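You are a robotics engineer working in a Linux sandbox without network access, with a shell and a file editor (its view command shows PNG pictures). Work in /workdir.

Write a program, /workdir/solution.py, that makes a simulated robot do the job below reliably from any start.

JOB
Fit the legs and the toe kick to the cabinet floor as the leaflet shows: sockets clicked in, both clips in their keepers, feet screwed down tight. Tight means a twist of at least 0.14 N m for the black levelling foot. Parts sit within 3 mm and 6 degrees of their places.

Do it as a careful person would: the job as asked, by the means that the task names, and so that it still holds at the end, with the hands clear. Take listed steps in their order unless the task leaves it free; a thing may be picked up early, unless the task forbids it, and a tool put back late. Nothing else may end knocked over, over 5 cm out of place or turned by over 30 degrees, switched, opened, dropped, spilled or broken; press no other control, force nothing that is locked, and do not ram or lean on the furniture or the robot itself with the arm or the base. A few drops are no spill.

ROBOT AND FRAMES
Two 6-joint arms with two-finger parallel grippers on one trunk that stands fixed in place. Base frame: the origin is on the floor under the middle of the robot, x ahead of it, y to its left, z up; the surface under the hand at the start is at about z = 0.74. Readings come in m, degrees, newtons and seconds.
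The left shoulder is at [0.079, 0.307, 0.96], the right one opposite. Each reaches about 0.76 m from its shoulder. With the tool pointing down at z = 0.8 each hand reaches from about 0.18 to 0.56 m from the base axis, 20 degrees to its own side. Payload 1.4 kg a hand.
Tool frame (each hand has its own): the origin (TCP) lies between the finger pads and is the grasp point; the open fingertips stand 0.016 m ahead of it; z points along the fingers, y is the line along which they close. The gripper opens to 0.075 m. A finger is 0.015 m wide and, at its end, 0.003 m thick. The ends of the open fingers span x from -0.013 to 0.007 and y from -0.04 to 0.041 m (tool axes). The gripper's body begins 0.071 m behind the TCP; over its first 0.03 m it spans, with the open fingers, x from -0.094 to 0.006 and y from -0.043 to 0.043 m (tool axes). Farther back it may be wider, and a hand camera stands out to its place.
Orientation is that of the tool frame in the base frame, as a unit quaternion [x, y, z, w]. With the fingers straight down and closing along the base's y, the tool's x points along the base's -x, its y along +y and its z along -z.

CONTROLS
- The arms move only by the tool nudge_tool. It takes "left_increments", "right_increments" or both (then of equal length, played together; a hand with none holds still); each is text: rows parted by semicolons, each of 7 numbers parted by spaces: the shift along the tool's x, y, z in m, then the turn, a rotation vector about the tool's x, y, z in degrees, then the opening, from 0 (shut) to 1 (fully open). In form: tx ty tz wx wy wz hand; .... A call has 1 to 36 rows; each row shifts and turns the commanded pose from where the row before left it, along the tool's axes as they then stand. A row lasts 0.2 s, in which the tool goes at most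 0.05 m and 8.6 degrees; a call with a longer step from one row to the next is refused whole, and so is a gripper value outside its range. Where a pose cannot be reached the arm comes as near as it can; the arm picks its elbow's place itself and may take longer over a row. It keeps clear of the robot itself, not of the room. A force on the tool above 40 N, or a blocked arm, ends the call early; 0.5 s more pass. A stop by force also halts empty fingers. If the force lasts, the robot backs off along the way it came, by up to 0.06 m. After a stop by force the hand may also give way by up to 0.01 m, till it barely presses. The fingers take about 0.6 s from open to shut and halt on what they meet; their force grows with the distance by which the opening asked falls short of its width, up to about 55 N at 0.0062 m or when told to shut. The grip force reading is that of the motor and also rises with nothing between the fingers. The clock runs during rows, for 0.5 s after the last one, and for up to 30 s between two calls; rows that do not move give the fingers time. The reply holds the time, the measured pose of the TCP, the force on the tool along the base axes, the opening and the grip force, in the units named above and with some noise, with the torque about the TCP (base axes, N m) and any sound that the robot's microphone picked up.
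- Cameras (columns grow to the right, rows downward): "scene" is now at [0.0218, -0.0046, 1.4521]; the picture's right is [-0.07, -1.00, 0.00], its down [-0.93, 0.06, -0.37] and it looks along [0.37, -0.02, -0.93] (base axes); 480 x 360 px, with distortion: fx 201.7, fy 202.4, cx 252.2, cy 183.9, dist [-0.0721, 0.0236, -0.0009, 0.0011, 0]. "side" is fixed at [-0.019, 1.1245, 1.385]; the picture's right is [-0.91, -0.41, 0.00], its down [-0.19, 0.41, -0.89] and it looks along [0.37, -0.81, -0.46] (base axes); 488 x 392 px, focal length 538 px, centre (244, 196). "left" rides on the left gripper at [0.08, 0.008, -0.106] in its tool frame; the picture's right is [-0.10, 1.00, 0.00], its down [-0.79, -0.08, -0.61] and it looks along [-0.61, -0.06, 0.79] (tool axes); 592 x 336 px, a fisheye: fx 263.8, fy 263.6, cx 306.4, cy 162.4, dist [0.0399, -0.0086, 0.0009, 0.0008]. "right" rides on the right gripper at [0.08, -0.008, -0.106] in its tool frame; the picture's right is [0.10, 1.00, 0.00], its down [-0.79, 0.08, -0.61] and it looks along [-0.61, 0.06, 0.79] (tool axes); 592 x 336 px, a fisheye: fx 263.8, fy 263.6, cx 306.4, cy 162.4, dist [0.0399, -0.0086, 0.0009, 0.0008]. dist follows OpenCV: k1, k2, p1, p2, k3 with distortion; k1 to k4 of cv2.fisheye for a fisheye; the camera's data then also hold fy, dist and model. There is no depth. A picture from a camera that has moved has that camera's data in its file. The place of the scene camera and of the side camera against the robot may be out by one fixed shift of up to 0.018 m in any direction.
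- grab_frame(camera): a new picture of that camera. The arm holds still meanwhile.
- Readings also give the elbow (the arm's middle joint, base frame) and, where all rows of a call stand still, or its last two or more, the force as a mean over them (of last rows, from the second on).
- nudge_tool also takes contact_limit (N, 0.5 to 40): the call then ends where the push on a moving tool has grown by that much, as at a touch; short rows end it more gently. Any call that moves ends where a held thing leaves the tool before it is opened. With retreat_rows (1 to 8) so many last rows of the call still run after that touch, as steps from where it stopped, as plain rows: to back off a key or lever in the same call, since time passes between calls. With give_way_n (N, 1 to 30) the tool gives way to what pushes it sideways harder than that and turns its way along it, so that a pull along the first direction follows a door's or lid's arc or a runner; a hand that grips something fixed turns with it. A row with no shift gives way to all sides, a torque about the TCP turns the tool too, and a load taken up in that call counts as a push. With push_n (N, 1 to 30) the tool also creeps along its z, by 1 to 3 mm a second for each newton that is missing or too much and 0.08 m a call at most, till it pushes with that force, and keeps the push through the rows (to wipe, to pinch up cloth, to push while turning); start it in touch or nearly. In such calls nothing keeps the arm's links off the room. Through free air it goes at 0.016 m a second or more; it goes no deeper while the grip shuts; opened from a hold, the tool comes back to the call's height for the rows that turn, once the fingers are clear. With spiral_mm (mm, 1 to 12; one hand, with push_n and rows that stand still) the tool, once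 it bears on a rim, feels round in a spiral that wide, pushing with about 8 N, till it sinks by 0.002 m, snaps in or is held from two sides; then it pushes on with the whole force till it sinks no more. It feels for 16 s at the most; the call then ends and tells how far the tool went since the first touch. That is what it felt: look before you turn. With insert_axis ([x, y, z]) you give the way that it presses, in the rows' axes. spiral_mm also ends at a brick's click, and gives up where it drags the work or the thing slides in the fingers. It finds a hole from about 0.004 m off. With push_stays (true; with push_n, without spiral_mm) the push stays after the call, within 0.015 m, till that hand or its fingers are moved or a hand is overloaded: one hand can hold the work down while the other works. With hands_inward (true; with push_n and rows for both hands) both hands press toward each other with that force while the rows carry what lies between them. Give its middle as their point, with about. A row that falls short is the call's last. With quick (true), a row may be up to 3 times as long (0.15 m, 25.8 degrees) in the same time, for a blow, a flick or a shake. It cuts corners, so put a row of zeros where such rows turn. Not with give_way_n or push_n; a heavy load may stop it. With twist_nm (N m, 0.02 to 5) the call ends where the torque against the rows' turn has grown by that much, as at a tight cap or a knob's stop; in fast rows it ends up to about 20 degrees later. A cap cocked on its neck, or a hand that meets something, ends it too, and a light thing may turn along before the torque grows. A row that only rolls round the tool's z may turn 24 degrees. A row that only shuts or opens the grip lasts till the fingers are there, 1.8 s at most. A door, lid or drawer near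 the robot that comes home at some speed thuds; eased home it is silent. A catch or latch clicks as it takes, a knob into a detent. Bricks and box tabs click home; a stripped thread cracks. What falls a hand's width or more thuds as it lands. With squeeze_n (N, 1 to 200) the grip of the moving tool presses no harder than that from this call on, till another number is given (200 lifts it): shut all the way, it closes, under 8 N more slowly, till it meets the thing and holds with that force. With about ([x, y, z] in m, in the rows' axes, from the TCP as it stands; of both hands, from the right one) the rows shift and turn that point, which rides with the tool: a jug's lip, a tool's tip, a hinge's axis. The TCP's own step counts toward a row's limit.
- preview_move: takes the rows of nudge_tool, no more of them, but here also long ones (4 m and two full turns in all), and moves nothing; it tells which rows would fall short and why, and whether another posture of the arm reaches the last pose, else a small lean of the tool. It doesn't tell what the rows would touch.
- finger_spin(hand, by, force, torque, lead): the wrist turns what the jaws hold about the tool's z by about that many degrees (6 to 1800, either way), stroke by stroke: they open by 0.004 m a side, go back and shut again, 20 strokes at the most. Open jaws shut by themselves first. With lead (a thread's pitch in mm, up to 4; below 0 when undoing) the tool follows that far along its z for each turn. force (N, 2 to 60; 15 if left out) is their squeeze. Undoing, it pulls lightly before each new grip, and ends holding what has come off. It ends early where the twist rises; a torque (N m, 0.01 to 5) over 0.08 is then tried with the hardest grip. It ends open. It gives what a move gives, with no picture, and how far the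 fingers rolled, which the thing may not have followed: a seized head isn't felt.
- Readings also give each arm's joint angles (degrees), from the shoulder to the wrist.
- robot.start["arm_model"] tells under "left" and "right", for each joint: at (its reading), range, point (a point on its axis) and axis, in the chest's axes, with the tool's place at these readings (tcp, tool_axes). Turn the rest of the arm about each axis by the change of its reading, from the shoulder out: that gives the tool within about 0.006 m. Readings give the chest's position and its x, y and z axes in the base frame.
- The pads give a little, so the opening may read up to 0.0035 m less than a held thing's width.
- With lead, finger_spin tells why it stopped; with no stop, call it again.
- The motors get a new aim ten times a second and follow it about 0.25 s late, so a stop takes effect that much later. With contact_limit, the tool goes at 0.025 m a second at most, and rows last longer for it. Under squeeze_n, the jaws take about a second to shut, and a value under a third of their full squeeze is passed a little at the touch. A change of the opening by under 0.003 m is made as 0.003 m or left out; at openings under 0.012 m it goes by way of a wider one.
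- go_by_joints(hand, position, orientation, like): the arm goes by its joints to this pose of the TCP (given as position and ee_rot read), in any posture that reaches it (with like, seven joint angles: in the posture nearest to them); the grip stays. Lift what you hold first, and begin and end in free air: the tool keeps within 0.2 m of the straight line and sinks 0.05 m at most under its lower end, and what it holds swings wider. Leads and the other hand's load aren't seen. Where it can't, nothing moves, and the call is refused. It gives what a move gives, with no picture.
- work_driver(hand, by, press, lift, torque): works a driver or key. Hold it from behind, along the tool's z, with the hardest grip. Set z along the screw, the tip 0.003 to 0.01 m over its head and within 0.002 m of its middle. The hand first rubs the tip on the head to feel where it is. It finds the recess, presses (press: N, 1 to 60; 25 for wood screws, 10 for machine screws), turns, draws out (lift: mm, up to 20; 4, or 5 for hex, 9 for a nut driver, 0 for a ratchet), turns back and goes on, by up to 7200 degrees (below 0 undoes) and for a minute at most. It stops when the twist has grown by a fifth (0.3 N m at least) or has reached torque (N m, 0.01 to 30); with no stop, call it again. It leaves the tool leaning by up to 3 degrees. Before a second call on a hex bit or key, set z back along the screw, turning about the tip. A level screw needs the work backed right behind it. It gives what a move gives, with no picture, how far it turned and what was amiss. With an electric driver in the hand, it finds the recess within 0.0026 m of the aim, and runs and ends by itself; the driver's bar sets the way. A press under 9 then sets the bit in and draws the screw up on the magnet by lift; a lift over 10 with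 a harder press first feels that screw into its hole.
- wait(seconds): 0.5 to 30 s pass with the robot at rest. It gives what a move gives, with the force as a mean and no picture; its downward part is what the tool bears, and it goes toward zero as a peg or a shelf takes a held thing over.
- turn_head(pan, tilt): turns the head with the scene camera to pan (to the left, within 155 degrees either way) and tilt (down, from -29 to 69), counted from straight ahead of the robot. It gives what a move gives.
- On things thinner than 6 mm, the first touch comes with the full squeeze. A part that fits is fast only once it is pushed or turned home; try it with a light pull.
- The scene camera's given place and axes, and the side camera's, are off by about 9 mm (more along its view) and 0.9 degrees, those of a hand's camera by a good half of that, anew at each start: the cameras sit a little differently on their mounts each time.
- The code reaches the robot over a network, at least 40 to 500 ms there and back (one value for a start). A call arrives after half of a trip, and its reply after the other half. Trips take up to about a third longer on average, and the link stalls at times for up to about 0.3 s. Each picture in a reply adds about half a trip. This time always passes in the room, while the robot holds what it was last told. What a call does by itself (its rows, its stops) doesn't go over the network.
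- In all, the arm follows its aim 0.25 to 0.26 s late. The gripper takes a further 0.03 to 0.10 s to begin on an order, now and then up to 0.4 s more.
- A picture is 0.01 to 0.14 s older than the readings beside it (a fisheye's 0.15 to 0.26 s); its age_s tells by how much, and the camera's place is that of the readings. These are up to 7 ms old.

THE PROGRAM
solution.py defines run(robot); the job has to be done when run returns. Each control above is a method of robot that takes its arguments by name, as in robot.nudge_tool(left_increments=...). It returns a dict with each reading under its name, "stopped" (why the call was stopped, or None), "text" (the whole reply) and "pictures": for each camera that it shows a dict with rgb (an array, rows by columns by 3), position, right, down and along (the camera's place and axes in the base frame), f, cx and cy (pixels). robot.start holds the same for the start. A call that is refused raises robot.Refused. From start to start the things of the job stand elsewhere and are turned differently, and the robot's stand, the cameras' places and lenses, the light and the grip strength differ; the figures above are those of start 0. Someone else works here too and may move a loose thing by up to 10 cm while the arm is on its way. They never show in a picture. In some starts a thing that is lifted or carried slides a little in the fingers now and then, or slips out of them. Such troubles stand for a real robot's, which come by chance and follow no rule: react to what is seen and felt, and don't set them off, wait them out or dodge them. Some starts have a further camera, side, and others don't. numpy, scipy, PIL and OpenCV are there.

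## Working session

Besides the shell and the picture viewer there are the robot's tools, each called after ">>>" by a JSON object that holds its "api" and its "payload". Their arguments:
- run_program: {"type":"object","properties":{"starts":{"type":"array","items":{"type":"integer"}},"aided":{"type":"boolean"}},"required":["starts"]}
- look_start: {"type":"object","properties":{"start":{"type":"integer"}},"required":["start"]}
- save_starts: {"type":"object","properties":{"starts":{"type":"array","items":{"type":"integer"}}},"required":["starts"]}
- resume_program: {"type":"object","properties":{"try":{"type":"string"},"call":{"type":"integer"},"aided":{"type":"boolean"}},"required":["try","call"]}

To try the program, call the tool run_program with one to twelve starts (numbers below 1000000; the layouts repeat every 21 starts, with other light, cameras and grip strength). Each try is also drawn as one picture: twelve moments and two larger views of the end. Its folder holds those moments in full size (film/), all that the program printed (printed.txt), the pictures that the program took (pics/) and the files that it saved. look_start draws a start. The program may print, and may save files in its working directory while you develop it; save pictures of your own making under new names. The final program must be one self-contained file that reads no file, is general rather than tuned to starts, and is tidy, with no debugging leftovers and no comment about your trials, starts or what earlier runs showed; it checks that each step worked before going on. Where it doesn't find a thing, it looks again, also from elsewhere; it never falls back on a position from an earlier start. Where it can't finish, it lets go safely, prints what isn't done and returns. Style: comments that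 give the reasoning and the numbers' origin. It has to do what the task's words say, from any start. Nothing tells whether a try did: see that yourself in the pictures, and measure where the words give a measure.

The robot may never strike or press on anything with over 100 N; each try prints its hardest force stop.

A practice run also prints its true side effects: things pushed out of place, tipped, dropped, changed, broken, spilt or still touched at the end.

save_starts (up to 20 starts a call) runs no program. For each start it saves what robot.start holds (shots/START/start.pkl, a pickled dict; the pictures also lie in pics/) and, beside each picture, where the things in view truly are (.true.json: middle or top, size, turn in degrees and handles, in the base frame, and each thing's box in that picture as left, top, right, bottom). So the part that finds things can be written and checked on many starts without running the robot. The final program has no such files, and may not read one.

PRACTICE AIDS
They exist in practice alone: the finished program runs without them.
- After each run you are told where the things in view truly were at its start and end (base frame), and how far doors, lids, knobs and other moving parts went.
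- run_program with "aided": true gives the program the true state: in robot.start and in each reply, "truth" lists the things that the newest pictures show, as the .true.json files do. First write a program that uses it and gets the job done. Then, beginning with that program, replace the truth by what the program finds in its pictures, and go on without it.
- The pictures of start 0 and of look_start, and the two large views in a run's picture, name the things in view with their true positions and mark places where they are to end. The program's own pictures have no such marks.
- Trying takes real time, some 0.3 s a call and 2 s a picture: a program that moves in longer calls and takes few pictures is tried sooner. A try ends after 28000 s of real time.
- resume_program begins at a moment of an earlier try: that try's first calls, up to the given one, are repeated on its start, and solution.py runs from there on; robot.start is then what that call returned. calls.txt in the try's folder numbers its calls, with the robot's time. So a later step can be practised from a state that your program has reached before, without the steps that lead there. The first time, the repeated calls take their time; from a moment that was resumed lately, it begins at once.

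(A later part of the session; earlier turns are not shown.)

```bash
cd /workdir; cat src/p6_arm.py src/p7_survey.py src/p8_plan.py
```

```text
# -------------------------------------------------------------------------------------- arms

# N m per radian, from the joints' deflection under known loads.
STIFFNESS = np.array([330, 330, 370, 13.5, 13, 8])


class Arm:
    """One arm. Aim is the pose last commanded and read_pose the one that the motors tell;
    pose is where the tool truly is, as far as the calibration knows."""

    def __init__(self, name, scene):
        self.name, self.side, self.scene = name, SIDES[name], scene
        self.read(scene.robot.start)
        self.aim, self.opening, self.lead = self.read_pose, FULL_OPENING, np.zeros(6)
        self.load_width = 0

    def read(self, reply):
        def value(key):
            return np.array(reply[f"{self.name}_{key}"], float)

        self.read_pose = shift(value("position"))
        self.read_pose[:3, :3] = Rotation.from_quat(value("ee_rot")).as_matrix()
        q, s = value("joint angles"), self.side
        self.joints = np.array([-s * q[0], q[1], q[3], q[4], s * (q[5] - 90), s * q[6]])
        self.width, self.force = float(value("gripper_width")), value("force")
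        self.torque = value("ft_torque")

    @property
    def pose(self):
        return self.scene.calibration.correction(self.name, self.joints) @ self.read_pose

    def joints_at(self, M):
        """The joint readings at which the tool truly is at M."""
        calibration = self.scene.calibration
        return joints_for(self.side, inverse(calibration.base(self.name)) @ M) - calibration.offsets(self.name)

    def pose_at(self, q):
        calibration = self.scene.calibration
        return calibration.base(self.name) @ tool_at(self.side, q + calibration.offsets(self.name))

    def call(self, control, **arguments):
        reply = getattr(self.scene.robot, control)(**arguments)
        for arm in self.scene.arms.values():
            arm.read(reply)
        self.scene.snapped |= "snap" in reply["text"]
        return reply

    def send(self, aims, opening=None, rest=0, **options):
        """Command these poses in turn, then some rows of rest. The reply's "short" tells
        whether the call ended early."""
        self.opening = self.opening if opening is None else min(opening, FULL_OPENING)
        steps, last = [], self.aim
        for aim in aims:
            distance, angle = gap(last, aim)
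            # A row may go 0.05 m and 8.6 degrees.
            for pose in between(last, aim, 1 + int(max(distance / 0.04, angle / 8))):
                steps.append(untwist(inverse(last) @ pose))
                last = pose
        steps += [np.zeros(6)] * rest
        for k in range(0, len(steps), 36):
            rows = "; ".join("%.5f %.5f %.5f %.3f %.3f %.3f %.4f"
                             % (*d[:3], *np.degrees(d[3:]), self.opening / FULL_OPENING)
                             for d in steps[k:k + 36])
            reply = self.call("nudge_tool", **{self.name + "_increments": rows}, **options)
            reply["short"] = bool(reply["stopped"]) or "out of reach" in reply["text"]
            if reply["short"]:
                last = self.read_pose
                break
        self.aim = last
        thing = self.load
        if thing and not self.opening and (self.width < self.load_width - 0.008 or "left the tool" in reply["text"]):
            self.scene.things.remove(thing)
            self.scene.last_loss = self.pose[:3, 3]
            raise Trouble(f"the {thing.kind.name} slipped out of the fingers")
        return reply

    def as_read(self, M):
        return inverse(self.scene.calibration.correction(self.name, self.joints_at(M))) @ M

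    def follow(self, poses, opening=None, rest=1):
        """Go through true poses in free air."""
        reply = self.send([self.as_read(M) for M in poses], opening, rest)
        if reply["short"]:
            raise Trouble(f"the {self.name} arm was stopped on its way: {reply['stopped'] or 'out of reach'}")

    def off(self, goal, point):
        """What is missing to a goal: the shift of a point of the tool, and the turn (base axes)."""
        pose = self.pose
        return np.r_[carry(goal, point) - carry(pose, point), untwist(goal @ inverse(pose))[3:]]

    def nudged(self, motion, point):
        """The aim after such a motion."""
        centre = carry(self.aim, point)
        return shift(centre) @ twist(motion) @ shift(-centre) @ self.aim

    def settle(self, goal, point=PAD, within=0.001, degrees=1.0, tries=6):
        """Friction leaves the tool millimetres from its aim: move the aim until it is there."""
        for _ in range(tries):
            off = self.off(goal, point)
            if norm(off[:2]) < within and abs(off[2]) < 0.0015 and np.degrees(norm(off[3:])) < degrees:
                return True
            if self.send([self.nudged(off, point)], rest=1)["short"]:
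                break
        return False

    def anchor(self, pose):
        """Note how far the aim has to lead, against friction and weight, to be at this true pose."""
        self.lead = joints_for(self.side, self.aim) - self.joints_at(pose)

    def bent(self, pose, point, force, torque=(0, 0, 0)):
        """The aim at which the soft joints, held at a true pose, exert a force at a point of the
        tool and a torque (base axes)."""
        q = self.joints_at(pose)
        bend = jacobian(self.side, q, point).T @ np.r_[force, torque] / STIFFNESS
        return tool_at(self.side, q + self.lead + np.degrees(bend))

    def work(self, point, moves, opening=None, rest=1, **options):
        """Go through true poses, each with the loads that the tool is to exert there."""
        return self.send([self.bent(pose, point, *loads) for pose, *loads in moves], opening, rest, **options)

    # -- finding a way

    @property
    def load(self):
        return next((thing for thing in self.scene.things if thing.holder is self), None)

    def points(self, opening):
        """Points of the hand and of what it holds, in the tool frame."""
        if self.load is None:
            return hand_points(opening)
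        return np.vstack([hand_points(self.width), carry(self.load.X, self.load.kind.points)])

    def clearance(self, tools, opening, obstacles):
        """The level of clearance that the empty hand has at each of these poses."""
        hand = hand_points(opening)
        # The robot keeps clear of its platform by its own readings, not by the truth.
        x, _, z = carry(tool_at(self.side, self.joints_at(tools)), hand).T
        edge, _, top = PLATFORM.points.max(0)
        return obstacles.level(carry(tools, hand), 0.001) * ~((x < edge + 0.001) & (z < top)).any(0)

    def route(self, goal, opening):
        """A way up and out of the present pose, across by the joints, and down to the goal."""
        obstacles = Obstacles(self.scene.heights())
        points = np.vstack([self.points(opening), self.points(self.opening)])

        def ways_out(M):
            outward = unit((M[:3, 3] - shoulder(self.side)) * [1, 1, 0])
            for up, out in itertools.product((0, 0.025, 0.05, 0.08, 0.12, 0.17, 0.23),
                                             (0, -0.04, -0.09, -0.15, 0.04, 0.09)):
                way = np.array(between(M, shift(up * UP + out * outward) @ M, 6 if up or out else 1))
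                q = self.joints_at(way)
                # Straight up nothing can be in the way.
                if joint_room(q).min() > min(1, joint_room(self.joints_at(M)) - 0.01) and (
                        not out or obstacles.level(carry(way, points), 0.004).min() >= 2):
                    yield up + 1.5 * abs(out), list(way), q[-1]

        pairs = sorted(itertools.product(ways_out(self.pose), list(ways_out(goal))),
                       key=lambda pair: pair[0][0] + pair[1][0])
        for margin, level in ((0.025, 5), (0.012, 3)):
            for (_, up, first), (_, down, last) in pairs:
                across = self.pose_at(np.linspace(first, last, 3 + int(np.abs(last - first).max() / 2)))
                if obstacles.level(carry(across, points), margin).min() >= level:
                    return thinned([self.pose, *up, *across, *down[::-1], goal])
        raise Trouble(f"no free way for the {self.name} hand")

    def travel(self, goal, opening=None):
        """Go to a pose in free air; the other arm gets out of the way first."""
        for other in self.scene.arms.values():
            if other is not self and gap(goal, self.home)[0] > 0.01:
                other.park()
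        opening = self.opening if opening is None else opening
        self.follow(self.route(goal, opening), opening, rest=2)

    @property
    def home(self):
        """Beside the robot, out of the head camera's view of the table."""
        return hand_pose((0.16, 0.52 * self.side, 1.0), 60 * self.side, 0)

    @property
    def parked(self):
        return gap(self.pose, self.home)[0] < 0.04

    def park(self):
        if not self.parked:
            self.travel(self.home)

    def view_points(self, point, distance, obstacles):
        """Poses at which the tool points at a place from a distance, with their costs and rolls.
        That puts the place into the half of the picture that the fingers leave free."""
        headings, pitches, nearer = (a.ravel() for a in np.meshgrid(
            np.arange(-180, 180, 15), np.arange(-20, 61, 10), (0, 0.05, 0.1, 0.16)))
        poses = hand_pose(point, headings, pitches) @ shift(np.outer(distance + nearer, -UP))
        q = self.joints_at(poses)
        cost = (pitches / 40) ** 2 + 12 * nearer + np.abs(q[:, 4]) / 60 + np.abs(q[:, 5]) / 200
        fit = np.flatnonzero(joint_room(q) > 6)
        fit = fit[obstacles.level(carry(poses[fit], self.points(FULL_OPENING)), 0.03) == 5]
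        return poses[fit], cost[fit], q[fit, 5]


def thinned(poses):
    """As few of the poses as keep the steps within a row's length; corners stay."""
    kept = [poses[0]]
    for before, pose, after in zip(poses, poses[1:], poses[2:]):
        distance, angle = gap(kept[-1], after)
        so_far, on = pose[:3, 3] - kept[-1][:3, 3], after[:3, 3] - pose[:3, 3]
        if distance > 0.035 or angle > 7.5 or (min(norm(so_far), norm(on)) > 0.001
                                               and unit(so_far) @ unit(on) < 0.8):
            kept.append(pose)
    return kept[1:] + [poses[-1]]


# ------------------------------------------------------------------------------------ survey

class Survey(Scene):
    """The scene together with the arms that go and look at it."""

    def __init__(self, robot):
        super().__init__(robot)
        self.arms = {name: Arm(name, self) for name in SIDES}

    def look(self, arm):
        view = self.picture(arm.name)
        self.see_panel(view)
        self.review(view)
        return view

    def views(self, point, distance, thing=None, count=3):
        """Hand pictures of a place, each from another side, the best first. If a thing is
        given, from where the others hide little of it."""
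        obstacles, choices, eyes = Obstacles(self.heights()), [], []
        for arm in self.arms.values():
            poses, costs, _ = arm.view_points(point, distance, obstacles)
            for k in np.argsort(costs)[:40 * (arm.load is None)]:
                eye = carry(poses[k], CAMERA_PLACE)
                hidden = 0 if thing is None else 1 - self.unhidden(shift(eye), thing, self.standing([thing])).mean()
                choices.append((costs[k] + 6 * hidden + 0.6 * arm.parked, eye, arm, poses[k]))
        for _, eye, arm, pose in sorted(choices, key=lambda choice: choice[0]):
            if len(eyes) < count and all(norm(eye - used) > 0.08 for used in eyes):
                eyes.append(eye)
                arm.travel(pose, FULL_OPENING)
                view = self.picture(arm.name)
                self.see_panel(view)
                yield view

    def overview(self):
        for arm in self.arms.values():
            arm.park()
        return self.picture("scene")

    def begin(self):
        # The hands start well above the table and go outward and back from there.
        for arm in self.arms.values():
            ends = joints_for(arm.side, np.array([arm.aim, arm.home]))
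            arm.follow(thinned(tool_at(arm.side, np.linspace(*ends, 30))))
        self.robot.turn_head(pan=0, tilt=62)
        view = self.picture("scene")
        self.see_platform(view)
        self.map_mat(view)
        self.find_panel(view)
        self.map_fixtures(view)
        for arm in self.arms.values():
            self.calibrate(arm)
        # Now that the hands have placed the panel, the head's picture can be placed by it.
        view.pose = self.calibration.camera(view)
        self.map_mat(view)
        self.find(view, (BOARDS,), 2)
        self.find(view, SMALL_KINDS, 2)
        self.map_fixtures(view)
        self.inspect()

    def calibrate(self, arm):
        """Views of the panel with the wrist turned three ways sort out the joints' errors."""
        for roll in (0, 70, -70):
            poses, costs, rolls = arm.view_points(self.panel[:3, 3] + mm(-30, 60 * arm.side, 0), 0.19,
                                                  Obstacles(self.heights()))
            arm.travel(poses[np.argmin(costs + np.abs(rolls - roll) / 15)])
            view = self.picture(arm.name)
            self.see_fingers(view)
            self.see_panel(view)

    def inspect(self):
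        """Take a closer look at what only the head has seen, from the right to the left."""
        for _ in range(14):
            rough = [t for t in self.loose() if t.seen_from > 0.6 and t.kind is not BOARDS]
            if not rough:
                return
            thing = min(rough, key=lambda t: t.middle[1])
            near = [t.middle for t in rough if norm(t.middle - thing.middle) < 0.16]
            for view in self.views(np.mean(near, 0), 0.16, count=1):
                self.review(view)
            thing.seen_from = min(thing.seen_from, 0.59)

    def look_round(self):
        """See from the head what has changed on the table."""
        view = self.overview()
        if not self.see_panel(view):
            self.find_panel(view)
            self.inspect_panel()
        self.things = [t for t in self.things if t.holder is not None or not self.has_left(view, t)]
        if BOARDS in self.missing():
            self.find(view, (BOARDS,), 2)
        self.find(view, SMALL_KINDS, 2)
        self.inspect()

    def inspect_panel(self):
        for _ in self.views(self.panel[:3, 3], 0.19, count=2):
            pass

    def search(self, kind):
        """Go over the table with the hand cameras until a loose part of this kind shows."""
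        places = [p for p in grid((220, 660), (-520, 520), (750, 750), 220) if self.mat[cells(p)]]
        for point in sorted(places, key=lambda p: norm(p - self.last_loss)):
            for view in self.views(point, 0.14, count=1):
                self.review(view)
                if kind is BOARDS:
                    self.find(view, (BOARDS,), 0.6)
            if self.loose(kind):
                return
        raise Trouble(f"no {kind.name} is to be found")


# ---------------------------------------------------------------------------------- planning

HOVER = 0.05
# By how much the fingers stand wider than the part as they come and go.
GAPE = 0.014
# The cost of keeping none, one, ... all of the clearances from the things around.
CROWDING = np.array([np.inf, 5, 1.6, 0.6, 0.2, 0])


class Access:
    """For a part at a pose: what each grasp (columns) costs each arm (rows), and its tool pose."""

    def __init__(self, arms, kind, pose, obstacles, lift=HOVER):
        self.pose, self.widths = pose, kind.widths
        tools = pose @ kind.alike[:, None] @ kind.grasps
        lean = 180 - tilt(tools)
        costs = np.full((len(arms),) + lean.shape, np.inf)
        for cost, arm in zip(costs, arms):
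            near = np.nonzero(lean < 62)
            q = arm.joints_at(tools[near])
            room = np.minimum(joint_room(q), joint_room(arm.joints_at(shift(lift * UP) @ tools[near])))
            # The wrist is soft, so a leaning tool presses badly; at the end of a range it
            # cannot correct its place.
            value = (lean[near] / 30) ** 2 + 6 / np.maximum(room, 1) + (q[:, 5] / 200) ** 2
            for width in np.unique(kind.widths):
                k = np.flatnonzero((room > 2) & (kind.widths[near[1]] == width))
                chosen = near[0][k], near[1][k]
                cost[chosen] = value[k] + CROWDING[arm.clearance(tools[chosen], width + GAPE, obstacles)]
        self.costs = costs.min(1)
        self.tools = tools[costs.argmin(1), np.arange(len(kind.grasps))]


class Move:
    """One pick and place: the tool's poses at both ends, and where the part is to be."""

    def __init__(self, arms, thing, start, target, costs):
        self.index = np.unravel_index(costs.argmin(), costs.shape)
        self.thing, self.arm, self.cost = thing, arms[self.index[0]], costs[self.index]
        self.pick, self.place, self.target = start.tools[self.index], target.tools[self.index], target.pose
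        self.width, self.final = start.widths[self.index[1]], False


def cheapest(moves, complaint):
    if not any(np.isfinite(move.cost) for move in moves):
        raise Trouble(complaint)
    return min(moves, key=lambda move: move.cost)


class Planner(Survey):
    def seats(self, kind):
        """Poses of the fitted parts in the panel's frame."""
        if kind is BOARDS:
            return [shift(mm(0, -99.8, 0))]
        height = {SOCKETS: 0, LEGS: 6, CLIPS: 22, FEET: 84 - 14.6}[kind]
        return [shift(mm(x, y, height)) for x, y in SOCKET_PLACES[-kind.count:]]

    def spots(self, thing, heights):
        """Free, level places where a part can be put down to be taken in another way."""
        kind, found = thing.kind, []
        floor = np.where(self.mat, heights, 9).astype(np.float32)
        if kind is not BOARDS:
            for seat in self.seats(SOCKETS):
                stamp(floor, Shape([box((-50, 50), (-40, 40), (0, 99), BLACK)], DARK), self.panel @ seat)
            stamp(floor, BOARD, self.panel @ self.seats(BOARDS)[0])
        points = grid((200, 640), (-480, 480), (0, 0), 20)
        for R in rot(2, np.arange(0, 360 / len(kind.alike), 15 if kind is BOARDS else 45)):
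            R, taken = R @ kind.rests[0][0], []
            outline = carry(R, kind.points)[::3]
            around = np.vstack([outline + step for step in grid((-14, 14), (-14, 14), (0, 0), 14)])
            under = floor[cells(points[:, None] + around)]
            # The middle of the table first, as both hands reach it.
            for k in sorted(np.flatnonzero(np.ptp(under, axis=1) < 0.002),
                            key=lambda k: norm(points[k] - [0.38, 0, 0])):
                if under[k].max() < self.support(points[k]) + 0.002 and len(taken) < 14 \
                        and all(norm(points[k] - p) > 0.085 for p in taken):
                    taken.append(points[k])
                    found.append(shift(points[k] + self.support(points[k]) * UP) @ R)
        return found

    def access(self, thing):
        """The grasps of a loose part where it lies."""
        # A part that is measured as sunk into the table shows that the table is that much lower.
        sunk = max(0, TABLE - carry(thing.pose, thing.kind.points)[:, 2].min())
        start = Access(self.arms.values(), thing.kind, thing.pose, Obstacles(self.heights([thing]) - sunk))
        # A hand that already hovers over a part keeps to its plan unless another is far better.
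        for costs, tools, arm in zip(start.costs, start.tools, self.arms.values()):
            costs += np.minimum(norm((shift(HOVER * UP) @ tools - arm.pose)[:, :3].reshape(-1, 12)
                                     * np.tile([1, 1, 1, 10], 3)), 1)
        return start

    def plan_aside(self, thing):
        """The cheapest move of a part, loose or held, to some free spot near it."""
        arm, heights = thing.holder, self.heights([thing])
        arms = [arm] if arm else list(self.arms.values())
        kind = thing.kind.held_as(thing.X, arm.load_width) if arm else thing.kind
        start, obstacles, moves = None if arm else self.access(thing), Obstacles(heights), []
        for X in self.spots(thing, heights):
            stage = Access(arms, kind, X, obstacles)
            costs = stage.costs + kind.costs + 5 * norm(X[:3, 3] - thing.middle) + (0 if arm else start.costs)
            moves.append(Move(arms, thing, start or stage, stage, costs))
        return cheapest(moves, f"there is no way to put the {kind.name} aside")

    def in_the_way(self, kind, seat):
        """A loose part that lies on a seat or within a finger's breadth of it, if any."""
        place = cKDTree(carry(self.panel @ seat, kind.points)[:, :2])
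        return next((thing for thing in self.loose() if thing.kind is not kind
                     and place.query(carry(thing.pose, thing.kind.points)[:, :2])[0].min() < 0.015), None)

    def plan(self, kind, seat):
        """The first move of the cheapest way to bring one of the loose parts to its seat."""
        arms = list(self.arms.values())
        goal = Access(arms, kind, seat, Obstacles(self.heights()), kind.stroke + 0.025)
        to_go = 2 * goal.costs + np.where(kind.costs > 1, np.inf, kind.costs)
        if not np.isfinite(to_go).any():
            raise Trouble(f"no hand reaches the seat of the {kind.name}")
        starts, moves = {}, []
        for thing in self.loose(kind):
            start = starts[thing] = self.access(thing)
            moves.append(Move(arms, thing, start, goal, start.costs + to_go))
            moves[-1].final = True
        if moves and min(move.cost for move in moves) < to_go.min() + 5:
            return min(moves, key=lambda move: move.cost)

        # Putting a part down on the way costs 4; twice is the most that is planned for.
        for thing, start in starts.items():
            if not np.isfinite(start.costs).any():
                continue
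            heights = self.heights([thing])
            obstacles = Obstacles(heights)
            stages = [Access(arms, kind, X, obstacles) for X in self.spots(thing, heights)]
            onward = to_go
            for _ in range(2):
                values = [stage.costs + kind.costs + 4 + (stage.costs + onward).min() for stage in stages]
                onward = np.min([to_go, *values], 0)
            moves += [Move(arms, thing, start, stage, start.costs + value) for stage, value in zip(stages, values)]
            if min(move.cost for move in moves) < to_go.min() + 10:
                break
        return cheapest(moves, f"no {kind.name} can be taken")
```

```bash
cd /workdir; cat src/p9_job.py
```

```text
# ---------------------------------------------------------------------------------- handling

class Handler(Planner):
    """Taking, carrying and putting down."""

    def approach(self, plan):
        """Hover, look and plan anew, until a picture from right above bears the plan out."""
        view = None
        for _ in range(8):
            move = plan()
            hover = shift(HOVER * UP) @ move.pick
            distance, angle = gap(move.arm.pose, hover)
            if view is not None and move.thing.seen_in is view and distance < 0.02 and angle < 20:
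                return move
            move.arm.travel(hover, FULL_OPENING)
            count = len(self.loose(move.thing.kind))
            view = self.look(move.arm)
            if len(self.loose(move.thing.kind)) < count and move.thing.kind in self.missing():
                self.last_loss = move.thing.middle
                raise Trouble(f"a {move.thing.kind.name} is no longer where it was")
        raise Trouble(f"no good view of a {move.thing.kind.name}")

    def grasp(self, move, lift=HOVER):
        arm, thing = move.arm, move.thing
        obstacles = Obstacles(self.heights([thing]))
        # As wide as the things around allow; the robot judges its way by the present opening.
        openings = np.minimum(move.width + GAPE * np.array([2.5, 2, 1.5, 1]), FULL_OPENING)
        levels = [min(3, arm.clearance(move.pick[None], w, obstacles)[0]) for w in openings]
        arm.send([], openings[np.argmax(levels)], rest=2)
        # The tool rests up to a centimetre off its aim, so it settles before the tips pass the top.
        above = 0.006 + carry(thing.pose, thing.kind.points)[:, 2].max() - carry(move.pick, FINGER_POINTS)[:, 2].min()
        arm.settle(shift(above * UP) @ move.pick, within=0.002, degrees=2, tries=3)
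        arm.settle(shift(above / 2 * UP) @ move.pick, tries=1)
        arm.settle(move.pick, within=0.0015, degrees=1.5, tries=4)
        arm.send([], 0, rest=2, squeeze_n=200)
        if abs(arm.width - move.width + 0.0015) > 0.005:
            raise Trouble(f"the fingers closed to {arm.width:.3f} m on the {thing.kind.name}")
        # The pads centre the part and square it up, but leave it free to turn about their line.
        thing.holder, thing.X, arm.load_width = arm, inverse(move.pick) @ thing.pose, move.width
        thing.cov = spread_in(spread((1.5, 0.7, 1.5), (1.5, 2, 3)), shift(-PAD) @ thing.X)
        if thing.kind is BOARDS:
            # From within its own plane the camera cannot tell the board's height and slope.
            thing.cov = spread_in(spread((0.5, 0.7, 0.5), (0.7, 0.2, 2)), shift(-PAD) @ thing.X)
        arm.follow([shift(h * lift * UP) @ arm.pose for h in (0.2, 0.5, 1)], rest=0)

    def watch(self, thing):
        """Measure panel and held part in one picture; the part may have slid in the fingers."""
        view = self.picture(thing.holder.name)
        panel_seen = self.see_panel(view)
        slacks = [spread(0.2, 0.15), spread((0.2, 1, 0.2), (3, 0.2, 3))] if thing.kind is BOARDS else \
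            [spread((0.5, 0.3, 0.5), (0.5, 1, 0.5)), spread((4, 1, 4), (3, 12, 3))]
        if not self.see(view, thing, *(spread_in(slack, shift(-PAD) @ thing.X) for slack in slacks)):
            raise Trouble(f"the {thing.kind.name} is not in the fingers as it should be")
        return panel_seen

    def holding_at(self, thing, target):
        """The tool's pose, near its present one, that brings its load to a target."""
        tools = target @ thing.kind.alike @ inverse(thing.X)
        return min(tools, key=lambda M: gap(M, thing.holder.pose)[1])

    def let_go(self, thing, holder):
        arm = thing.holder
        arm.send([], arm.load_width + GAPE, rest=3)
        thing.hand_to(holder)
        thing.cov = thing.cov + spread(1.5, 1.5)
        self.withdraw(arm)

    def withdraw(self, arm):
        arm.follow([shift(h * UP) @ arm.pose for h in (0.01, 0.025, HOVER)], rest=2)

    def lower(self, thing, most):
        """Go down in small steps until the thing is felt to stand."""
        arm, borne = thing.holder, []
        for _ in range(int(most / 0.002)):
            arm.send([shift(-0.002 * UP) @ arm.aim], rest=2)
            borne.append(arm.force[2])
            # The first step only turns the joints' friction round.
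            if borne[-1] > min(borne[1:], default=np.inf) + (7 if thing.kind is BOARDS else 4):
                return

    def set_down(self, move):
        arm, thing, height = move.arm, move.thing, 0.008
        arm.travel(shift(0.025 * UP) @ move.place)
        try:
            self.watch(thing)
        except Trouble:
            # How it hangs is not known then, so the feeling for the table starts higher up.
            height = 0.025
        arm.settle(shift(height * UP) @ self.holding_at(thing, move.target), thing.tip, 0.003, 2, tries=2)
        self.lower(thing, height + 0.014)
        self.let_go(thing, None)

    def bring(self, kind, seat):
        """Take a part and carry it over its seat, if need be putting it down on the way."""
        for _ in range(5):
            other = self.in_the_way(kind, seat)
            if not self.loose(kind):
                self.search(kind)
            move = self.approach(lambda: self.plan_aside(other) if other in self.things
                                 else self.plan(kind, self.panel @ seat))
            self.grasp(move)
            if move.final:
                move.arm.travel(shift((kind.stroke + 0.025) * UP) @ move.place)
                return move.thing
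            self.set_down(move)
        raise Trouble(f"the {kind.name} cannot be brought to its seat")


# ----------------------------------------------------------------------------------- fitting

# Of the foot's thread, from its fall per turn.
PITCH = 0.0025
# N m as read. The joints' friction may make up half of it, which leaves well over 0.14.
TIGHT = 0.45
# The opening in which the fingers pass round the foot's disc.
ROUND_THE_FOOT = 0.064


class Sweep:
    """The longest clockwise turn about a seat's axis that an arm can make with a grasp."""

    STEP = 7.5

    def __init__(self, arm, seat, grasp, obstacles):
        self.arm, self.seat, self.grasp = arm, seat, grasp
        self.tip = inverse(grasp)[:3, 3]
        headings = -np.arange(0, 720, self.STEP)
        tools = self.pose(headings, 0)
        free = np.minimum(*(joint_room(arm.joints_at(self.pose(headings, h))) for h in (0, 0.04))) > 4
        free[free] = arm.clearance(tools[free], ROUND_THE_FOOT, obstacles) >= 2
        runs = [list(run) for ok, run in itertools.groupby(range(len(free)), free.__getitem__) if ok]
        self.headings = headings[max(runs, key=len, default=[0])]
        # Strokes for the thread's 3.6 turns, and a leaning tool is less exact.
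        self.cost = 1300 / (np.ptp(self.headings) + 1) + ((180 - tilt(grasp)) / 25) ** 2 + 2 * arm.parked

    def pose(self, heading, height):
        return shift(height * UP) @ self.arm.scene.panel @ self.seat @ rot(2, heading) @ self.grasp

    def way(self, start, end):
        return np.linspace(start, end, 2 + int(abs(end - start) / self.STEP))

    def reached(self):
        """The heading at which the tool is now."""
        middle = self.headings.mean()
        return middle + np.degrees(untwist(self.arm.pose @ inverse(self.pose(middle, 0)))[5])


class Fitter(Handler):
    """The leaflet's steps. A seat is a pose in the panel's frame."""

    def line_up(self, thing, target, height, within, degrees=1.0):
        """Bring a held part to a height over a target in the panel's frame."""
        arm = thing.holder
        if not self.watch(thing):
            raise Trouble("the panel is not where it was")
        goal = self.holding_at(thing, self.panel @ target)
        if joint_room(arm.joints_at(goal)) < -1.5 or not arm.clearance(
                (shift(0.003 * UP) @ goal)[None], arm.width, Obstacles(self.heights()))[0]:
            raise Trouble(f"as the {thing.kind.name} sits in the fingers, it cannot be fitted")
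        arm.settle(shift(height * UP) @ goal, thing.tip, within, degrees, tries=5)
        arm.anchor(shift(height * UP) @ goal)
        return goal

    def enter(self, thing, seat, stir, depth=0.009):
        """Get a part's tip into the mouth of its seat, and to some depth."""
        arm, stroke = thing.holder, thing.kind.stroke
        self.line_up(thing, seat, stroke + 0.007, 0.002)
        for offset in mm((0, 0, 0), (0, 0, 0), (0, 1.5, 0), (0, -1.5, 0), (1.5, 0, 0), (-1.5, 0, 0)):
            goal = self.line_up(thing, seat @ shift(offset), stroke + 0.0025, 0.0008)

            def at(depth):
                return shift((stroke - depth) * UP) @ goal

            # The tip rests on the rim and is pushed sideways all round, under a load that eases
            # and grows again: at some moment it slides, and drops in. Stir is that push in N.
            k = np.arange(28 * (stir > 0))
            down, side = np.interp(k, (0, 17, 27), (7, 2, 7)), np.interp(k, (0, 6, 21, 27), (0.4, 1, 0.9, 0.3)) * stir
            circling = [(at(0), (s * np.cos(a), s * np.sin(a), -f)) for a, s, f in zip(np.radians(60) * k, side, down)]
            arm.work(thing.tip, [(at(0), 0 * UP), (at(0.0015), 0 * UP)] + circling
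                     + [(at(depth * share), -3 * UP) for share in (1 / 3, 2 / 3, 1)])
            if -arm.off(at(depth), thing.tip)[2] < min(0.003, depth / 2):
                return goal
            arm.work(thing.tip, [(at(-h), 0 * UP) for h in (0, 0.003, 0.006)])
        raise Trouble(f"the {thing.kind.name} does not find its seat")

    def push_home(self, thing, goal, force):
        """Press ever harder until a snap is heard or the force is reached, then ease off."""
        arm, depth = thing.holder, thing.kind.stroke - 0.009
        moves = [(shift(h * UP) @ goal, -3 * UP) for h in np.linspace(depth, 0, 2 + int(depth / 0.006))]
        reached = 3
        for asked in range(min(force, 18), 55, 6):
            reply = arm.work(thing.tip, moves + [(goal, -f * UP) for f in np.arange(reached, asked + 1, 3)])
            moves, reached = [], asked
            if self.snapped or reply["short"] or arm.force[2] > force:
                break
        arm.work(thing.tip, [(goal, -f * UP) for f in np.linspace(reached, 2, 5)])

    def fit_socket(self, seat):
        socket = self.bring(SOCKETS, seat)
        self.snapped = False
        self.push_home(socket, self.enter(socket, seat, 3.5), 33)
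        if not self.snapped:
            raise Trouble("the socket does not click in")
        self.let_go(socket, self.calibration)

    def fit_leg(self, seat):
        leg = self.bring(LEGS, seat)
        self.snapped = False
        self.push_home(leg, self.enter(leg, seat, 0), 9)
        self.let_go(leg, self.calibration)

    def fit_board(self, seat):
        """Nothing guides the board, so it is lined up by sight alone; check_board has the last word."""
        near = [t for t in self.loose(BOARDS) if gap(t.pose, self.panel @ seat)[0] < 0.02
                and gap(t.pose, self.panel @ seat)[1] < 6]
        if near:
            # Lifted only a little, it may even have a clip in a keeper.
            move = self.approach(lambda: self.plan(BOARDS, self.panel @ seat))
            self.grasp(move, 0.01)
        board, height = (move.thing, 0.005) if near else (self.bring(BOARDS, seat), 0.008)
        self.line_up(board, seat, height, 0.002)
        self.line_up(board, seat, height, 0.0004, 0.15)
        self.lower(board, 0.022)
        self.let_go(board, self.calibration)

    def fit_clip(self, seat):
        """Slide the ring down its leg; if the tongue lands on the keeper's rim, turn a little."""
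        clip = self.bring(CLIPS, seat)
        arm, goal = clip.holder, self.enter(clip, seat, 2.5)
        arm.work(clip.tip, [(shift(h * UP) @ goal, -UP) for h in (0.045, 0.035, 0.025, 0.017)], rest=0)
        for turn in (0, 2, -2, 4, -4):
            turned = goal @ clip.X @ rot(2, turn) @ inverse(clip.X)
            arm.work(clip.tip, [(shift(h * UP) @ turned, -f * UP)
                                for h, f in ((0.015, 0), (0.011, 1), (0.008, 1), (0.005, 1), (0.002, 2), (0, 3))], rest=2)
            if -arm.off(goal, clip.tip)[2] < 0.004:
                return self.let_go(clip, self.calibration)
            arm.work(clip.tip, [(shift(h * UP) @ turned, 0 * UP) for h in (0.01, 0.016)])
        self.in_seat(BOARDS, self.seats(BOARDS)[0]).done = False
        raise Trouble("the clip's tongue does not go into its keeper")

    def fit_foot(self, seat):
        """Stand the stud in the leg, where it sinks 5 mm before it meets the thread."""
        foot = self.bring(FEET, seat)
        self.enter(foot, seat, 2.5, 0.005)
        foot.holder.send([shift(0.001 * UP) @ foot.holder.aim])
        self.let_go(foot, self.calibration)
        foot.X = seat @ shift((FEET.stroke - 0.005) * UP)

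    # -- screwing

    def screw_down(self, foot, seat):
        """Turn the foot down stroke by stroke, with the arm and grasp that sweep farthest."""
        obstacles = Obstacles(self.heights([foot]))
        sweep = min((Sweep(arm, seat, grasp, obstacles) for arm in self.arms.values()
                     for grasp in FEET.grasps[tilt(FEET.grasps) > 125]), key=lambda sweep: sweep.cost)
        arm, first, height = sweep.arm, sweep.headings[0], (foot.X - seat)[2, 3]
        if len(sweep.headings) < 3:
            raise Trouble("no hand can turn the foot")
        arm.travel(sweep.pose(first, 0.04), FULL_OPENING)
        view = self.picture(arm.name)
        if not self.measure(foot, view) or norm((foot.X - seat)[:2, 3]) > 0.006:
            self.check(foot, seat @ shift(height * UP), 0.006, 12)
        arm.settle(sweep.pose(first, height + 0.018), sweep.tip, 0.002, 2, tries=2)
        unseen = 360
        for _ in range(int(2400 / np.ptp(sweep.headings))):
            arm.settle(sweep.pose(first, height), sweep.tip, tries=3)
            if unseen > 180:
                # A look now and then tells whether the thread draws the foot down as it should.
                height, unseen = self.foot_height(foot, sweep, height), 0
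                arm.settle(sweep.pose(first, height), sweep.tip, tries=2)
            arm.anchor(sweep.pose(first, height))
            tight, now, height = self.stroke(sweep, height)
            if tight:
                height = self.foot_height(foot, sweep, height)
                self.withdraw(arm)
                if height > 0.0025:
                    raise Trouble("the foot jams before it is down")
                return
            arm.work(sweep.tip, [(sweep.pose(p, height), 0 * UP) for p in sweep.way(now, first)])
            unseen += first - now
        raise Trouble("the foot does not come tight")

    def foot_height(self, foot, sweep, expected):
        """How far the foot stands above its seat, seen from between the open fingers."""
        foot.X, foot.cov = sweep.seat @ shift(expected * UP), spread((1.5, 1.5, 0.5), (0.5, 0.5, 0))
        self.measure(foot, self.picture(sweep.arm.name))
        return max(0, (foot.X - sweep.seat)[2, 3])

    def stroke(self, sweep, height):
        """Grip, turn and open. Whether the foot came tight, and the heading and height reached."""
        arm, first, now = sweep.arm, sweep.headings[0], sweep.headings[0]

        def sunk(heading):
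            return max(0, height - (first - heading) / 360 * PITCH)

        def turn(headings, push, **options):
            return arm.work(sweep.tip, [(sweep.pose(p, sunk(p)), -push * UP) for p in headings], **options)

        def tighten():
            """Against the thread's end each further degree adds about 0.1 N m."""
            for more in np.arange(1.5, 14, 1.5):
                turn([now - more], 1, rest=2, squeeze_n=28)
                if arm.torque[2] > TIGHT and arm.send([], rest=3) and arm.torque[2] > TIGHT:
                    return True
            return False

        # The thread ends abruptly. The pads, squeezing 14 N, slip at about 0.5 N m and so spare
        # it; the stop on twist, which friction can also set off, keeps the slipping short.
        arm.send([], 0, rest=2, squeeze_n=14)
        tight = False
        for limit in (0.07, 0.14, 0.25):
            if abs(arm.width - FEET.widths[0]) > 0.005:
                break
            stopped = turn(sweep.way(now, sweep.headings[-1]), 2, twist_nm=limit)["short"]
            now = sweep.reached()
            tight = (stopped or arm.torque[2] > 0.2) and tighten()
            now = sweep.reached()
            if tight or not stopped:
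                break
            arm.send([], rest=1, squeeze_n=14)
        # The fingers open while they still twist, so that nothing turns the foot back.
        arm.send([], ROUND_THE_FOOT, rest=3)
        return tight, now, sunk(now)

    # -- checking

    def in_seat(self, kind, seat):
        return next((thing for thing in self.things if thing.kind is kind and thing.holder is self.calibration
                     and norm((thing.X - seat)[:2, 3]) < 0.04), None)

    def measure(self, thing, view):
        """Measure a fitted part against the panel."""
        return self.see_panel(view) and self.see(view, thing, spread(1, 1), spread(4, 6), least=0.45)

    def check(self, thing, seat, within, degrees):
        """See that a part is in its place; if it is not, it counts as loose again."""
        def pictures():
            # The hand that has just let go sees it from above, unless the board is in the way.
            for arm in self.arms.values():
                if norm(arm.pose[:3, 3] - thing.middle) < 0.1 and thing.kind is not CLIPS:
                    yield self.picture(arm.name)
            yield from self.views(thing.middle, 0.09, thing)

        seen = 0
        for view in pictures():
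            if self.measure(thing, view):
                X = min(inverse(seat) @ thing.X @ thing.kind.alike, key=lambda X: gap(X, LEVEL)[1])
                angle = tilt(X) if thing.kind is FEET else gap(X, LEVEL)[1]
                if norm(carry(X, thing.kind.shape.middle) - thing.kind.shape.middle) < within and angle < degrees:
                    return
                seen += 1
        thing.hand_to(None)
        if not seen:
            self.things.remove(thing)
        raise Trouble(f"the {thing.kind.name} is not in its place")

    def check_board(self, board, seat):
        """Look at both ends of the board. The tongues have 1.5 mm of play in the keepers."""
        for end in mm((-130, -80, 30), (130, -80, 30)):
            if not any(self.see_standing(view, board, 0.3, 0.1) or self.see_standing(view, board, 6, 3)
                       for view in self.views(carry(self.panel, end), 0.1, count=2)):
                self.things.remove(board)
                raise Trouble("the toe kick is not where it was put")
        keepers = mm((-130, 14, 0), (130, 14, 0))
        if (np.abs(carry(board.X, keepers) - carry(seat, keepers))[:, :2] < [0.0014, 0.0011]).all():
            board.done = True
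        else:
            board.hand_to(None)


# --------------------------------------------------------------------------------------- job

class Job(Fitter):
    def open_steps(self):
        """The seats whose part is not yet fitted and checked, in the leaflet's order. Far seats
        come first, as the hand has to lean over the near ones to reach them."""
        return [(kind, seat) for kind in LEAFLET_ORDER
                for seat in sorted(self.seats(kind), key=lambda X: -(self.panel @ X)[0, 3])
                if not getattr(self.in_seat(kind, seat), "done", False)]

    def step(self, kind, seat):
        if self.in_seat(kind, seat) is None:
            {SOCKETS: self.fit_socket, LEGS: self.fit_leg, BOARDS: self.fit_board,
             CLIPS: self.fit_clip, FEET: self.fit_foot}[kind](seat)
        thing = self.in_seat(kind, seat)
        if kind is BOARDS:
            return self.check_board(thing, seat)
        if kind is FEET:
            self.screw_down(thing, seat)
        else:
            # The job allows 3 mm and 6 degrees. A socket that has clicked can be nowhere else.
            self.check(thing, seat, *((0.005, 8) if kind is SOCKETS else (0.0027, 5)))
        thing.done = True

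    def free_hands(self):
        """Open empty hands before they move, and take stock before a held part is put down."""
        for arm in self.arms.values():
            if arm.load is None and not arm.opening:
                arm.send([], max(arm.width + GAPE, 0.04), rest=3)
        self.look_round()
        for arm in self.arms.values():
            if arm.load:
                self.set_down(self.plan_aside(arm.load))

    def work(self):
        """Go on with the first open step; after a mishap take stock and try again."""
        setbacks, left, upset = 0, np.inf, False
        while self.open_steps() and setbacks < 8:
            setbacks = 0 if len(self.open_steps()) < left else setbacks + 1
            left = min(left, len(self.open_steps()))
            try:
                if upset:
                    self.free_hands()
                upset = False
                self.step(*self.open_steps()[0])
            except Trouble as trouble:
                self.note(trouble)
                upset = True

    def note(self, trouble):
        print(f"Setback: {trouble}.")


def run(robot):
    job = Job(robot)
    job.begin()
    job.work()
    for arm in job.arms.values():
        arm.park()
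```

```bash
cd /workdir; cat g.sh mv.py rv.py ed.py tp.py; ls runs | tail -20; free -m; nproc; df -h /workdir | tail -1
```

```text
#!/bin/bash
# g.sh [run] [pattern]: marked lines of the newest (or given) run
r=${1:-$(ls runs | sort | tail -1)}
for d in runs/$r*; do echo "== $d"; grep -E "${2:->>|call [0-9]+ [nfw]|Trace|Error|Trouble|CHECK}" $d/log.txt | sed 's/  */ /g; s/\[ /[/g; s/ \]/]/g' | cut -c1-${W:-200} | tail -${N:-150}; done
# mv.py run:n run:n ... overlay of the stored state (no refit)
from rv import *
ims=[]; s=float(os.environ.get('S',1.3))
for a in sys.argv[1:]:
    run,n=a.split(':'); S,v=replay(run,int(n)); im=draw(v,[] if os.environ.get('RAW') else S.bodies(v),s)
    if os.environ.get('CROP'):
        x,y,w,h=[int(float(a)*s) for a in os.environ['CROP'].split(',')]; im=np.ascontiguousarray(im[y:y+h,x:x+w])
    ims.append(label(im,a))
cv2.imwrite('/workdir/tmp/a.png',mont(ims,int(os.environ.get('C',2))))
# replay helper: scene + view of picture n of a run
import sys,os,glob
os.environ['OMP_NUM_THREADS']='1'
from mont import mont
_src=open('/workdir/core.py').read(); _h=open('/workdir/hooks.py').read()
_h=_h.replace("_LOG=open('log.txt','w',buffering=1)","import sys; _LOG=sys.stdout").replace("_ST=int(_os.getcwd().split('start')[-1].split('_')[0])","_ST=0")
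_h=_h.replace("@wrap(Scene,'picture')\n","")
exec(compile(_src,'core.py','exec')); exec(compile(_h,'hooks.py','exec'))
class Fake:
    start={f'{n}_{k}':v for n in SIDES for k,v in(('position',[0,0,0]),('ee_rot',[0,0,0,1]),('joint angles',[0]*7),('gripper_width',0),('ft_torque',[0]*3),('force',[0]*3))}
    def grab_frame(s,camera): return {'pictures':{camera:s.pic}}
def rdir(run): return glob.glob(f'/workdir/runs/{run}*')[0] if not os.path.isdir(f'/workdir/runs/{run}') else f'/workdir/runs/{run}'
def replay(run,n,cls=None):
    d=undump(rdir(run)+'/v%03d.gz'%n); f=Fake(); f.pic=d['pic']; S=(cls or globals().get("Job",Planner))(f); restore(S,d['state'])
    if os.path.exists(rdir(run)+'/survey.gz'):
        s=undump(rdir(run)+'/survey.gz'); S.mat,S.fixed=s['mat'],s['fixed']
    S.calibration.moved=lambda *a:None
    Dev.truth=d['truth']; Dev.scene=S
    return S,S.picture(d['name'])
def label(im,t): cv2.putText(im,str(t),(4,16),0,0.55,(0,255,255),2); return im
if __name__=='__main__':
    run=sys.argv[1]; ims=[]; s=float(os.environ.get('S',1.3)); raw=os.environ.get('RAW')
    for n in sys.argv[2:]:
        S,v=replay(run,int(n))
        if not raw and v.name in SIDES:
            log=lambda *a:None
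            S.see_panel(v)
            for t in S.things:
                if t.holder is S.arms[v.name]: S.see(v,t,spread(2,3))
        im=draw(v,[] if raw=='2' else S.bodies(v),s)
        if os.environ.get('CROP'):
            x,y,w,h=[int(float(a)*s) for a in os.environ['CROP'].split(',')]; im=np.ascontiguousarray(im[y:y+h,x:x+w])
        ims.append(label(im,n))
    cv2.imwrite('/workdir/tmp/a.png',mont(ims,int(os.environ.get('C',2))))
import glob
def sub(a,b,n=1):
    fs=[f for f in glob.glob('/workdir/src/p*.py') if a in open(f).read()]
    assert len(fs)==1,(fs,a)
    s=open(fs[0]).read(); assert n==0 or s.count(a)==n,(s.count(a),a); open(fs[0],'w').write(s.replace(a,b))
def cut(a,b,new):
    """replace from the start of a up to (not including) b"""
    fs=[f for f in glob.glob('/workdir/src/p*.py') if a in open(f).read()]
    assert len(fs)==1,(fs,a)
    s=open(fs[0]).read(); i=s.index(a); j=len(s) if b is None else s.index(b,i+1); open(fs[0],'w').write(s[:i]+new+s[j:])
from rv import *
import time
def hp(M,arm):
    q=arm.joints_at(M); return 'lean%.0f room%.0f roll%.0f'%(180-tilt(M),joint_room(q),q[5])
for run in sys.argv[1:]:
    S=Planner(Fake()); restore(S,undump(rdir(run)+'/survey.gz')); print('=====',run,S.panel[:2,3]*1000,yaw(S.panel))
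    for a in S.arms.values(): a.joints=joints_for(a.side,a.home); a.read_pose=a.home
    for kind in (SOCKETS,LEGS,BOARDS,CLIPS,FEET):
        for seat in sorted(S.seats(kind),key=lambda X:-(S.panel@X)[0,3]):
            out=[];t0=time.time()
            for _ in range(4):
                try: m=S.plan(kind,S.panel@seat)
                except Trouble as e:
                    out.append('FAIL '+str(e))
                    if S.loose(kind): t=S.loose(kind)[0]; out.append(str(t.middle*1000)); t.put(S.panel@seat); t.hand_to(S.calibration)
                    break
                out.append('%s c%.1f w%d %s -> %s%s'%(m.arm.name[0],m.cost,kind.costs[m.index[1]],hp(m.pick,m.arm),hp(m.place,m.arm),'' if m.final else ' at %s'%np.round(m.target[:2,3]*100).astype(int)))
                m.thing.put(m.target)
                if m.final: m.thing.hand_to(S.calibration); break
            if len(out)>1 or m.cost>8 or os.environ.get('V'): print(kind.name,np.round((S.panel@seat)[:2,3]*100).astype(int),' | '.join(out),'%.1fs'%(time.time()-t0))
023_start8
024_start8
025_start8
026_start8
027_start8
028_start8
029_start8
030_start8
031_start0
031_start1
031_start10
031_start11
031_start12
031_start2
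031_start3
031_start4
031_start5
031_start6
031_start7
031_start9
               total        used        free      shared  buff/cache   available
Mem:            3984         359        3329          13         521        3624
Swap:              0           0           0
2
/dev/vda        252G  3.2G   79G   4% /
```

```bash
cd /workdir; grep -n -E "TROUBLE|picture 5[0-3] |plan " runs/031_start3/log.txt | cut -c1-220 | head -40; awk '/picture 50 /,/picture 54 /' runs/031_start3/log.txt | cut -c1-260 | head -70
```

```text
57: 141 plan socket [ 507 -236  760] right c7.5 g10 w0.0 lean8 room25 roll-7 -> lean8 room19 roll-39 [420  20 769] STAGE 0.9s
64: 275 plan socket [ 285 -216  759] right c8.4 g7 w0.0 lean16 room11 roll38 -> lean15 room17 roll86 [440  20 769] STAGE 120.0s
74: 292 plan socket [ 508 -235  759] right c7.5 g10 w0.0 lean8 room24 roll-7 -> lean8 room19 roll-39 [420  20 769] STAGE 3.5s
81: 302 plan socket [ 285 -217  757] right c8.4 g7 w0.0 lean14 room11 roll38 -> lean15 room17 roll86 [440  20 769] STAGE 0.7s
88: 310 plan socket [ 285 -216  757] right c7.4 g7 w0.0 lean14 room12 roll38 -> lean15 room17 roll86 [440  20 769] STAGE 1.1s
99: 497 plan socket [441  17 775] left c2.8 g11 w0.0 lean16 room24 roll-9 -> lean15 room19 roll14 [537 169 758] final 0.1s
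104: 507 plan socket [440  16 774] left c1.8 g11 w0.0 lean16 room24 roll-10 -> lean15 room19 roll14 [537 169 758] final 0.1s
131: 543 plan socket [ 508 -235  759] right c2.8 g11 w0.0 lean15 room30 roll-7 -> lean15 room16 roll-22 [537 -91 758] final 0.1s
138: 554 plan socket [ 507 -236  759] right c1.9 g11 w0.0 lean15 room30 roll-7 -> lean15 room16 roll-22 [537 -91 758] final 0.1s
172:1014 plan socket [ 588 -236  759] right c7.3 g11 w0.0 lean15 room15 roll-6 -> lean15 room23 roll-40 [420  20 769] STAGE 0.8s
176:1019 plan socket [ 587 -235  759] right c6.3 g11 w0.0 lean15 room14 roll-6 -> lean15 room23 roll-40 [420  20 769] STAGE 0.9s
187:1042 plan socket [421  19 775] left c1.9 g10 w0.0 lean8 room21 roll34 -> lean7 room31 roll18 [412 169 758] final 0.1s
192:1053 plan socket [421  18 774] left c1.0 g10 w0.0 lean8 room21 roll35 -> lean7 room31 roll18 [412 169 758] final 0.1s
218:1081 plan socket [ 714 -297  756] right c11.3 g15 w0.0 lean46 room12 roll-20 -> lean45 room23 roll68 [ 440 -400  751] STAGE 0.6s
221:1089 plan socket [ 714 -297  756] right c10.4 g15 w0.0 lean45 room11 roll-20 -> lean45 room23 roll68 [ 440 -400  751] STAGE 0.4s
232:1111 plan socket [ 443 -397  758] right c1.8 g9 w0.0 lean1 room31 roll57 -> lean0 room27 roll-27 [412 -91 758] final 0.1s
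240:1115 plan socket [ 443 -396  758] right c0.9 g9 w0.0 lean0 room31 roll54 -> lean0 room27 roll-27 [412 -91 758] final 0.0s
267:1145 plan leg [551 304 779] left c3.0 g266 w0.0 lean15 room18 roll-19 -> lean15 room17 roll-1 [537 169 764] final 0.1s
273:1152 plan leg [553 306 778] left c2.1 g26 w0.0 lean15 room18 roll-16 -> lean15 room17 roll14 [537 169 764] final 0.1s
300:1182 plan leg [ 380 -331  780] right c3.0 g167 w0.0 lean8 room31 roll6 -> lean8 room12 roll106 [537 -91 764] final 0.0s
305:1188 plan leg [ 379 -331  779] right c2.0 g167 w0.0 lean8 room31 roll6 -> lean8 room12 roll106 [537 -91 764] final 0.1s
331:1225 plan leg [ 522 -432  779] right c5.2 g172 w0.0 lean30 room32 roll27 -> lean30 room15 roll-7 [412 169 764] final 0.0s
336:1228 plan leg [ 522 -431  779] right c4.3 g172 w0.0 lean30 room32 roll27 -> lean30 room15 roll-7 [412 169 764] final 0.0s
346:1248 picture 50 right call 261
355:1269 picture 51 right call 273
362:1269 plan leg [633 189 779] left c5.5 g268 w0.0 lean30 room11 roll-9 -> lean30 room23 roll31 [412 -91 764] final 0.1s
363:1278 picture 52 left call 277
364:1279 !! TROUBLE a leg is no longer where it was call 277 pic 52 work step fit_leg bring approach
366:1284 picture 53 scene call 279
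373:1289 plan leg [634 189 779] left c5.5 g268 w0.0 lean30 room11 roll-6 -> lean30 room23 roll31 [412 -91 764] final 0.0s
375:1293 !! TROUBLE a leg is no longer where it was call 283 pic 55 work step fit_leg bring approach
384:1302 plan leg [634 190 779] left c5.5 g268 w0.0 lean30 room11 roll-10 -> lean30 room23 roll31 [412 -91 764] final 0.0s
386:1306 !! TROUBLE a leg is no longer where it was call 289 pic 58 work step fit_leg bring approach
395:1317 plan leg [635 189 778] left c5.6 g28 w0.0 lean30 room11 roll2 -> lean30 room21 roll-44 [412 -91 764] final 0.3s
397:1321 !! TROUBLE a leg is no longer where it was call 295 pic 61 work step fit_leg bring approach
406:1332 plan leg [634 189 779] left c5.6 g268 w0.0 lean30 room11 roll-11 -> lean30 room23 roll31 [412 -91 764] final 0.3s
408:1337 !! TROUBLE a leg is no longer where it was call 301 pic 64 work step fit_leg bring approach
418:1346 plan leg [635 191 778] left c5.3 g28 w0.0 lean30 room11 roll4 -> lean30 room21 roll-44 [412 -91 764] final 0.1s
420:1350 !! TROUBLE a leg is no longer where it was call 307 pic 67 work step fit_leg bring approach
429:1360 plan leg [635 189 778] left c5.5 g268 w0.0 lean30 room11 roll-8 -> lean30 room23 roll31 [412 -91 764] final 0.1s
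1248 picture 50 right call 261
1248   learn panel_in q0.94 s0.91 n201 [-1.2 -1.8 -0.6] [-0.2  0.1  0.2] off [ 0.3  0.5  0.   0.7 -1.8 -0.8] panel err [-3.1 -1.  -0.2] -0.1
1249   see True q0.62 s0.62 n75 c0.82 [-1.   1.1 -1.2] [0.5 0.4 0. ] leg [-3  0  0] y-0 t0/2 d0.17
1249 >> watch 50 q0.62 [ 0.3  0.3 23.4] [-0.2 -0.3 -0.1] TRUE [ 1.1  0.7 23. ] y0 t2
1255   settle False 5 [-0.5 -1.3 -2.2] [-0.2  0.1 -0. ]
1258 >>   work 267 [ 0.1 -0.3  5.2] [0. 0. 0.] F [ 0.1 -1.5  0.7] T [0.02, -0.02, -0.02] w30.7
1260 >>   work 268 [ 0.8 -1.1 -2.2] [-0.1 -0.4  0.1] F [-2.2 -4.   8. ] T [0.06, -0.09, -0.04] w30.7
1263 >>   work 269 [ 3.5 -2.  -3.9] [-0.3 -0.7  0. ] F [-2.  -2.6 12.7] T [0.11, -0.14, -0.02] w30.7
1265 >>   work 270 [-0.2 -0.1  0.1] [ 0.1 -0.2  0.1] F [-3.3 -4.6  0.2] T [0.07, -0.09, -0.02] w30.7
1269 picture 51 right call 273
1269   learn panel_in q0.95 s0.94 n179 [-1.  -0.2  0.9] [0.1 0.1 0.1] off [ 0.2  0.6  0.1  0.7 -1.8 -0.9] panel err [-3.1 -1.  -0.2] -0.1
1269   see True q0.71 s0.71 n58 c0.82 [-0.   0.6 -0.7] [-0.3 -0.7  0. ] leg [-3 -1  0] y-0 t1/0 d0.20
1269 >> measure 51 True q0.71 [ 0.2 -0.1  0. ] [0.5 0.6 0. ] TRUE [ 0.1 -0.3  0. ] y0 t0
1269 == result leg True [ 0.2 -0.1  0. ] [0.5 0.6 0. ] TRUE [ 0.1 -0.3  0. ] y0 t0
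1269 CHECKPOINT  273
1269 == STEP leg [412. -91.] call 273 t720 cpu112
1269 plan leg [633 189 779] left c5.5 g268 w0.0 lean30 room11 roll-9 -> lean30 room23 roll31 [412 -91 764] final 0.1s
1278 picture 52 left call 277
1279 !! TROUBLE a leg is no longer where it was call 277 pic 52 work step fit_leg bring approach
1279 CHECKPOINT  277
1284 picture 53 scene call 279
1284   learn panel_in q0.90 s0.90 n393 [ 0.2  0.  -0.1] [-0.   0.1  0. ] off  panel err [-3.  -1.1 -0.2] -0.1
1288 picture 54 left call 281
```

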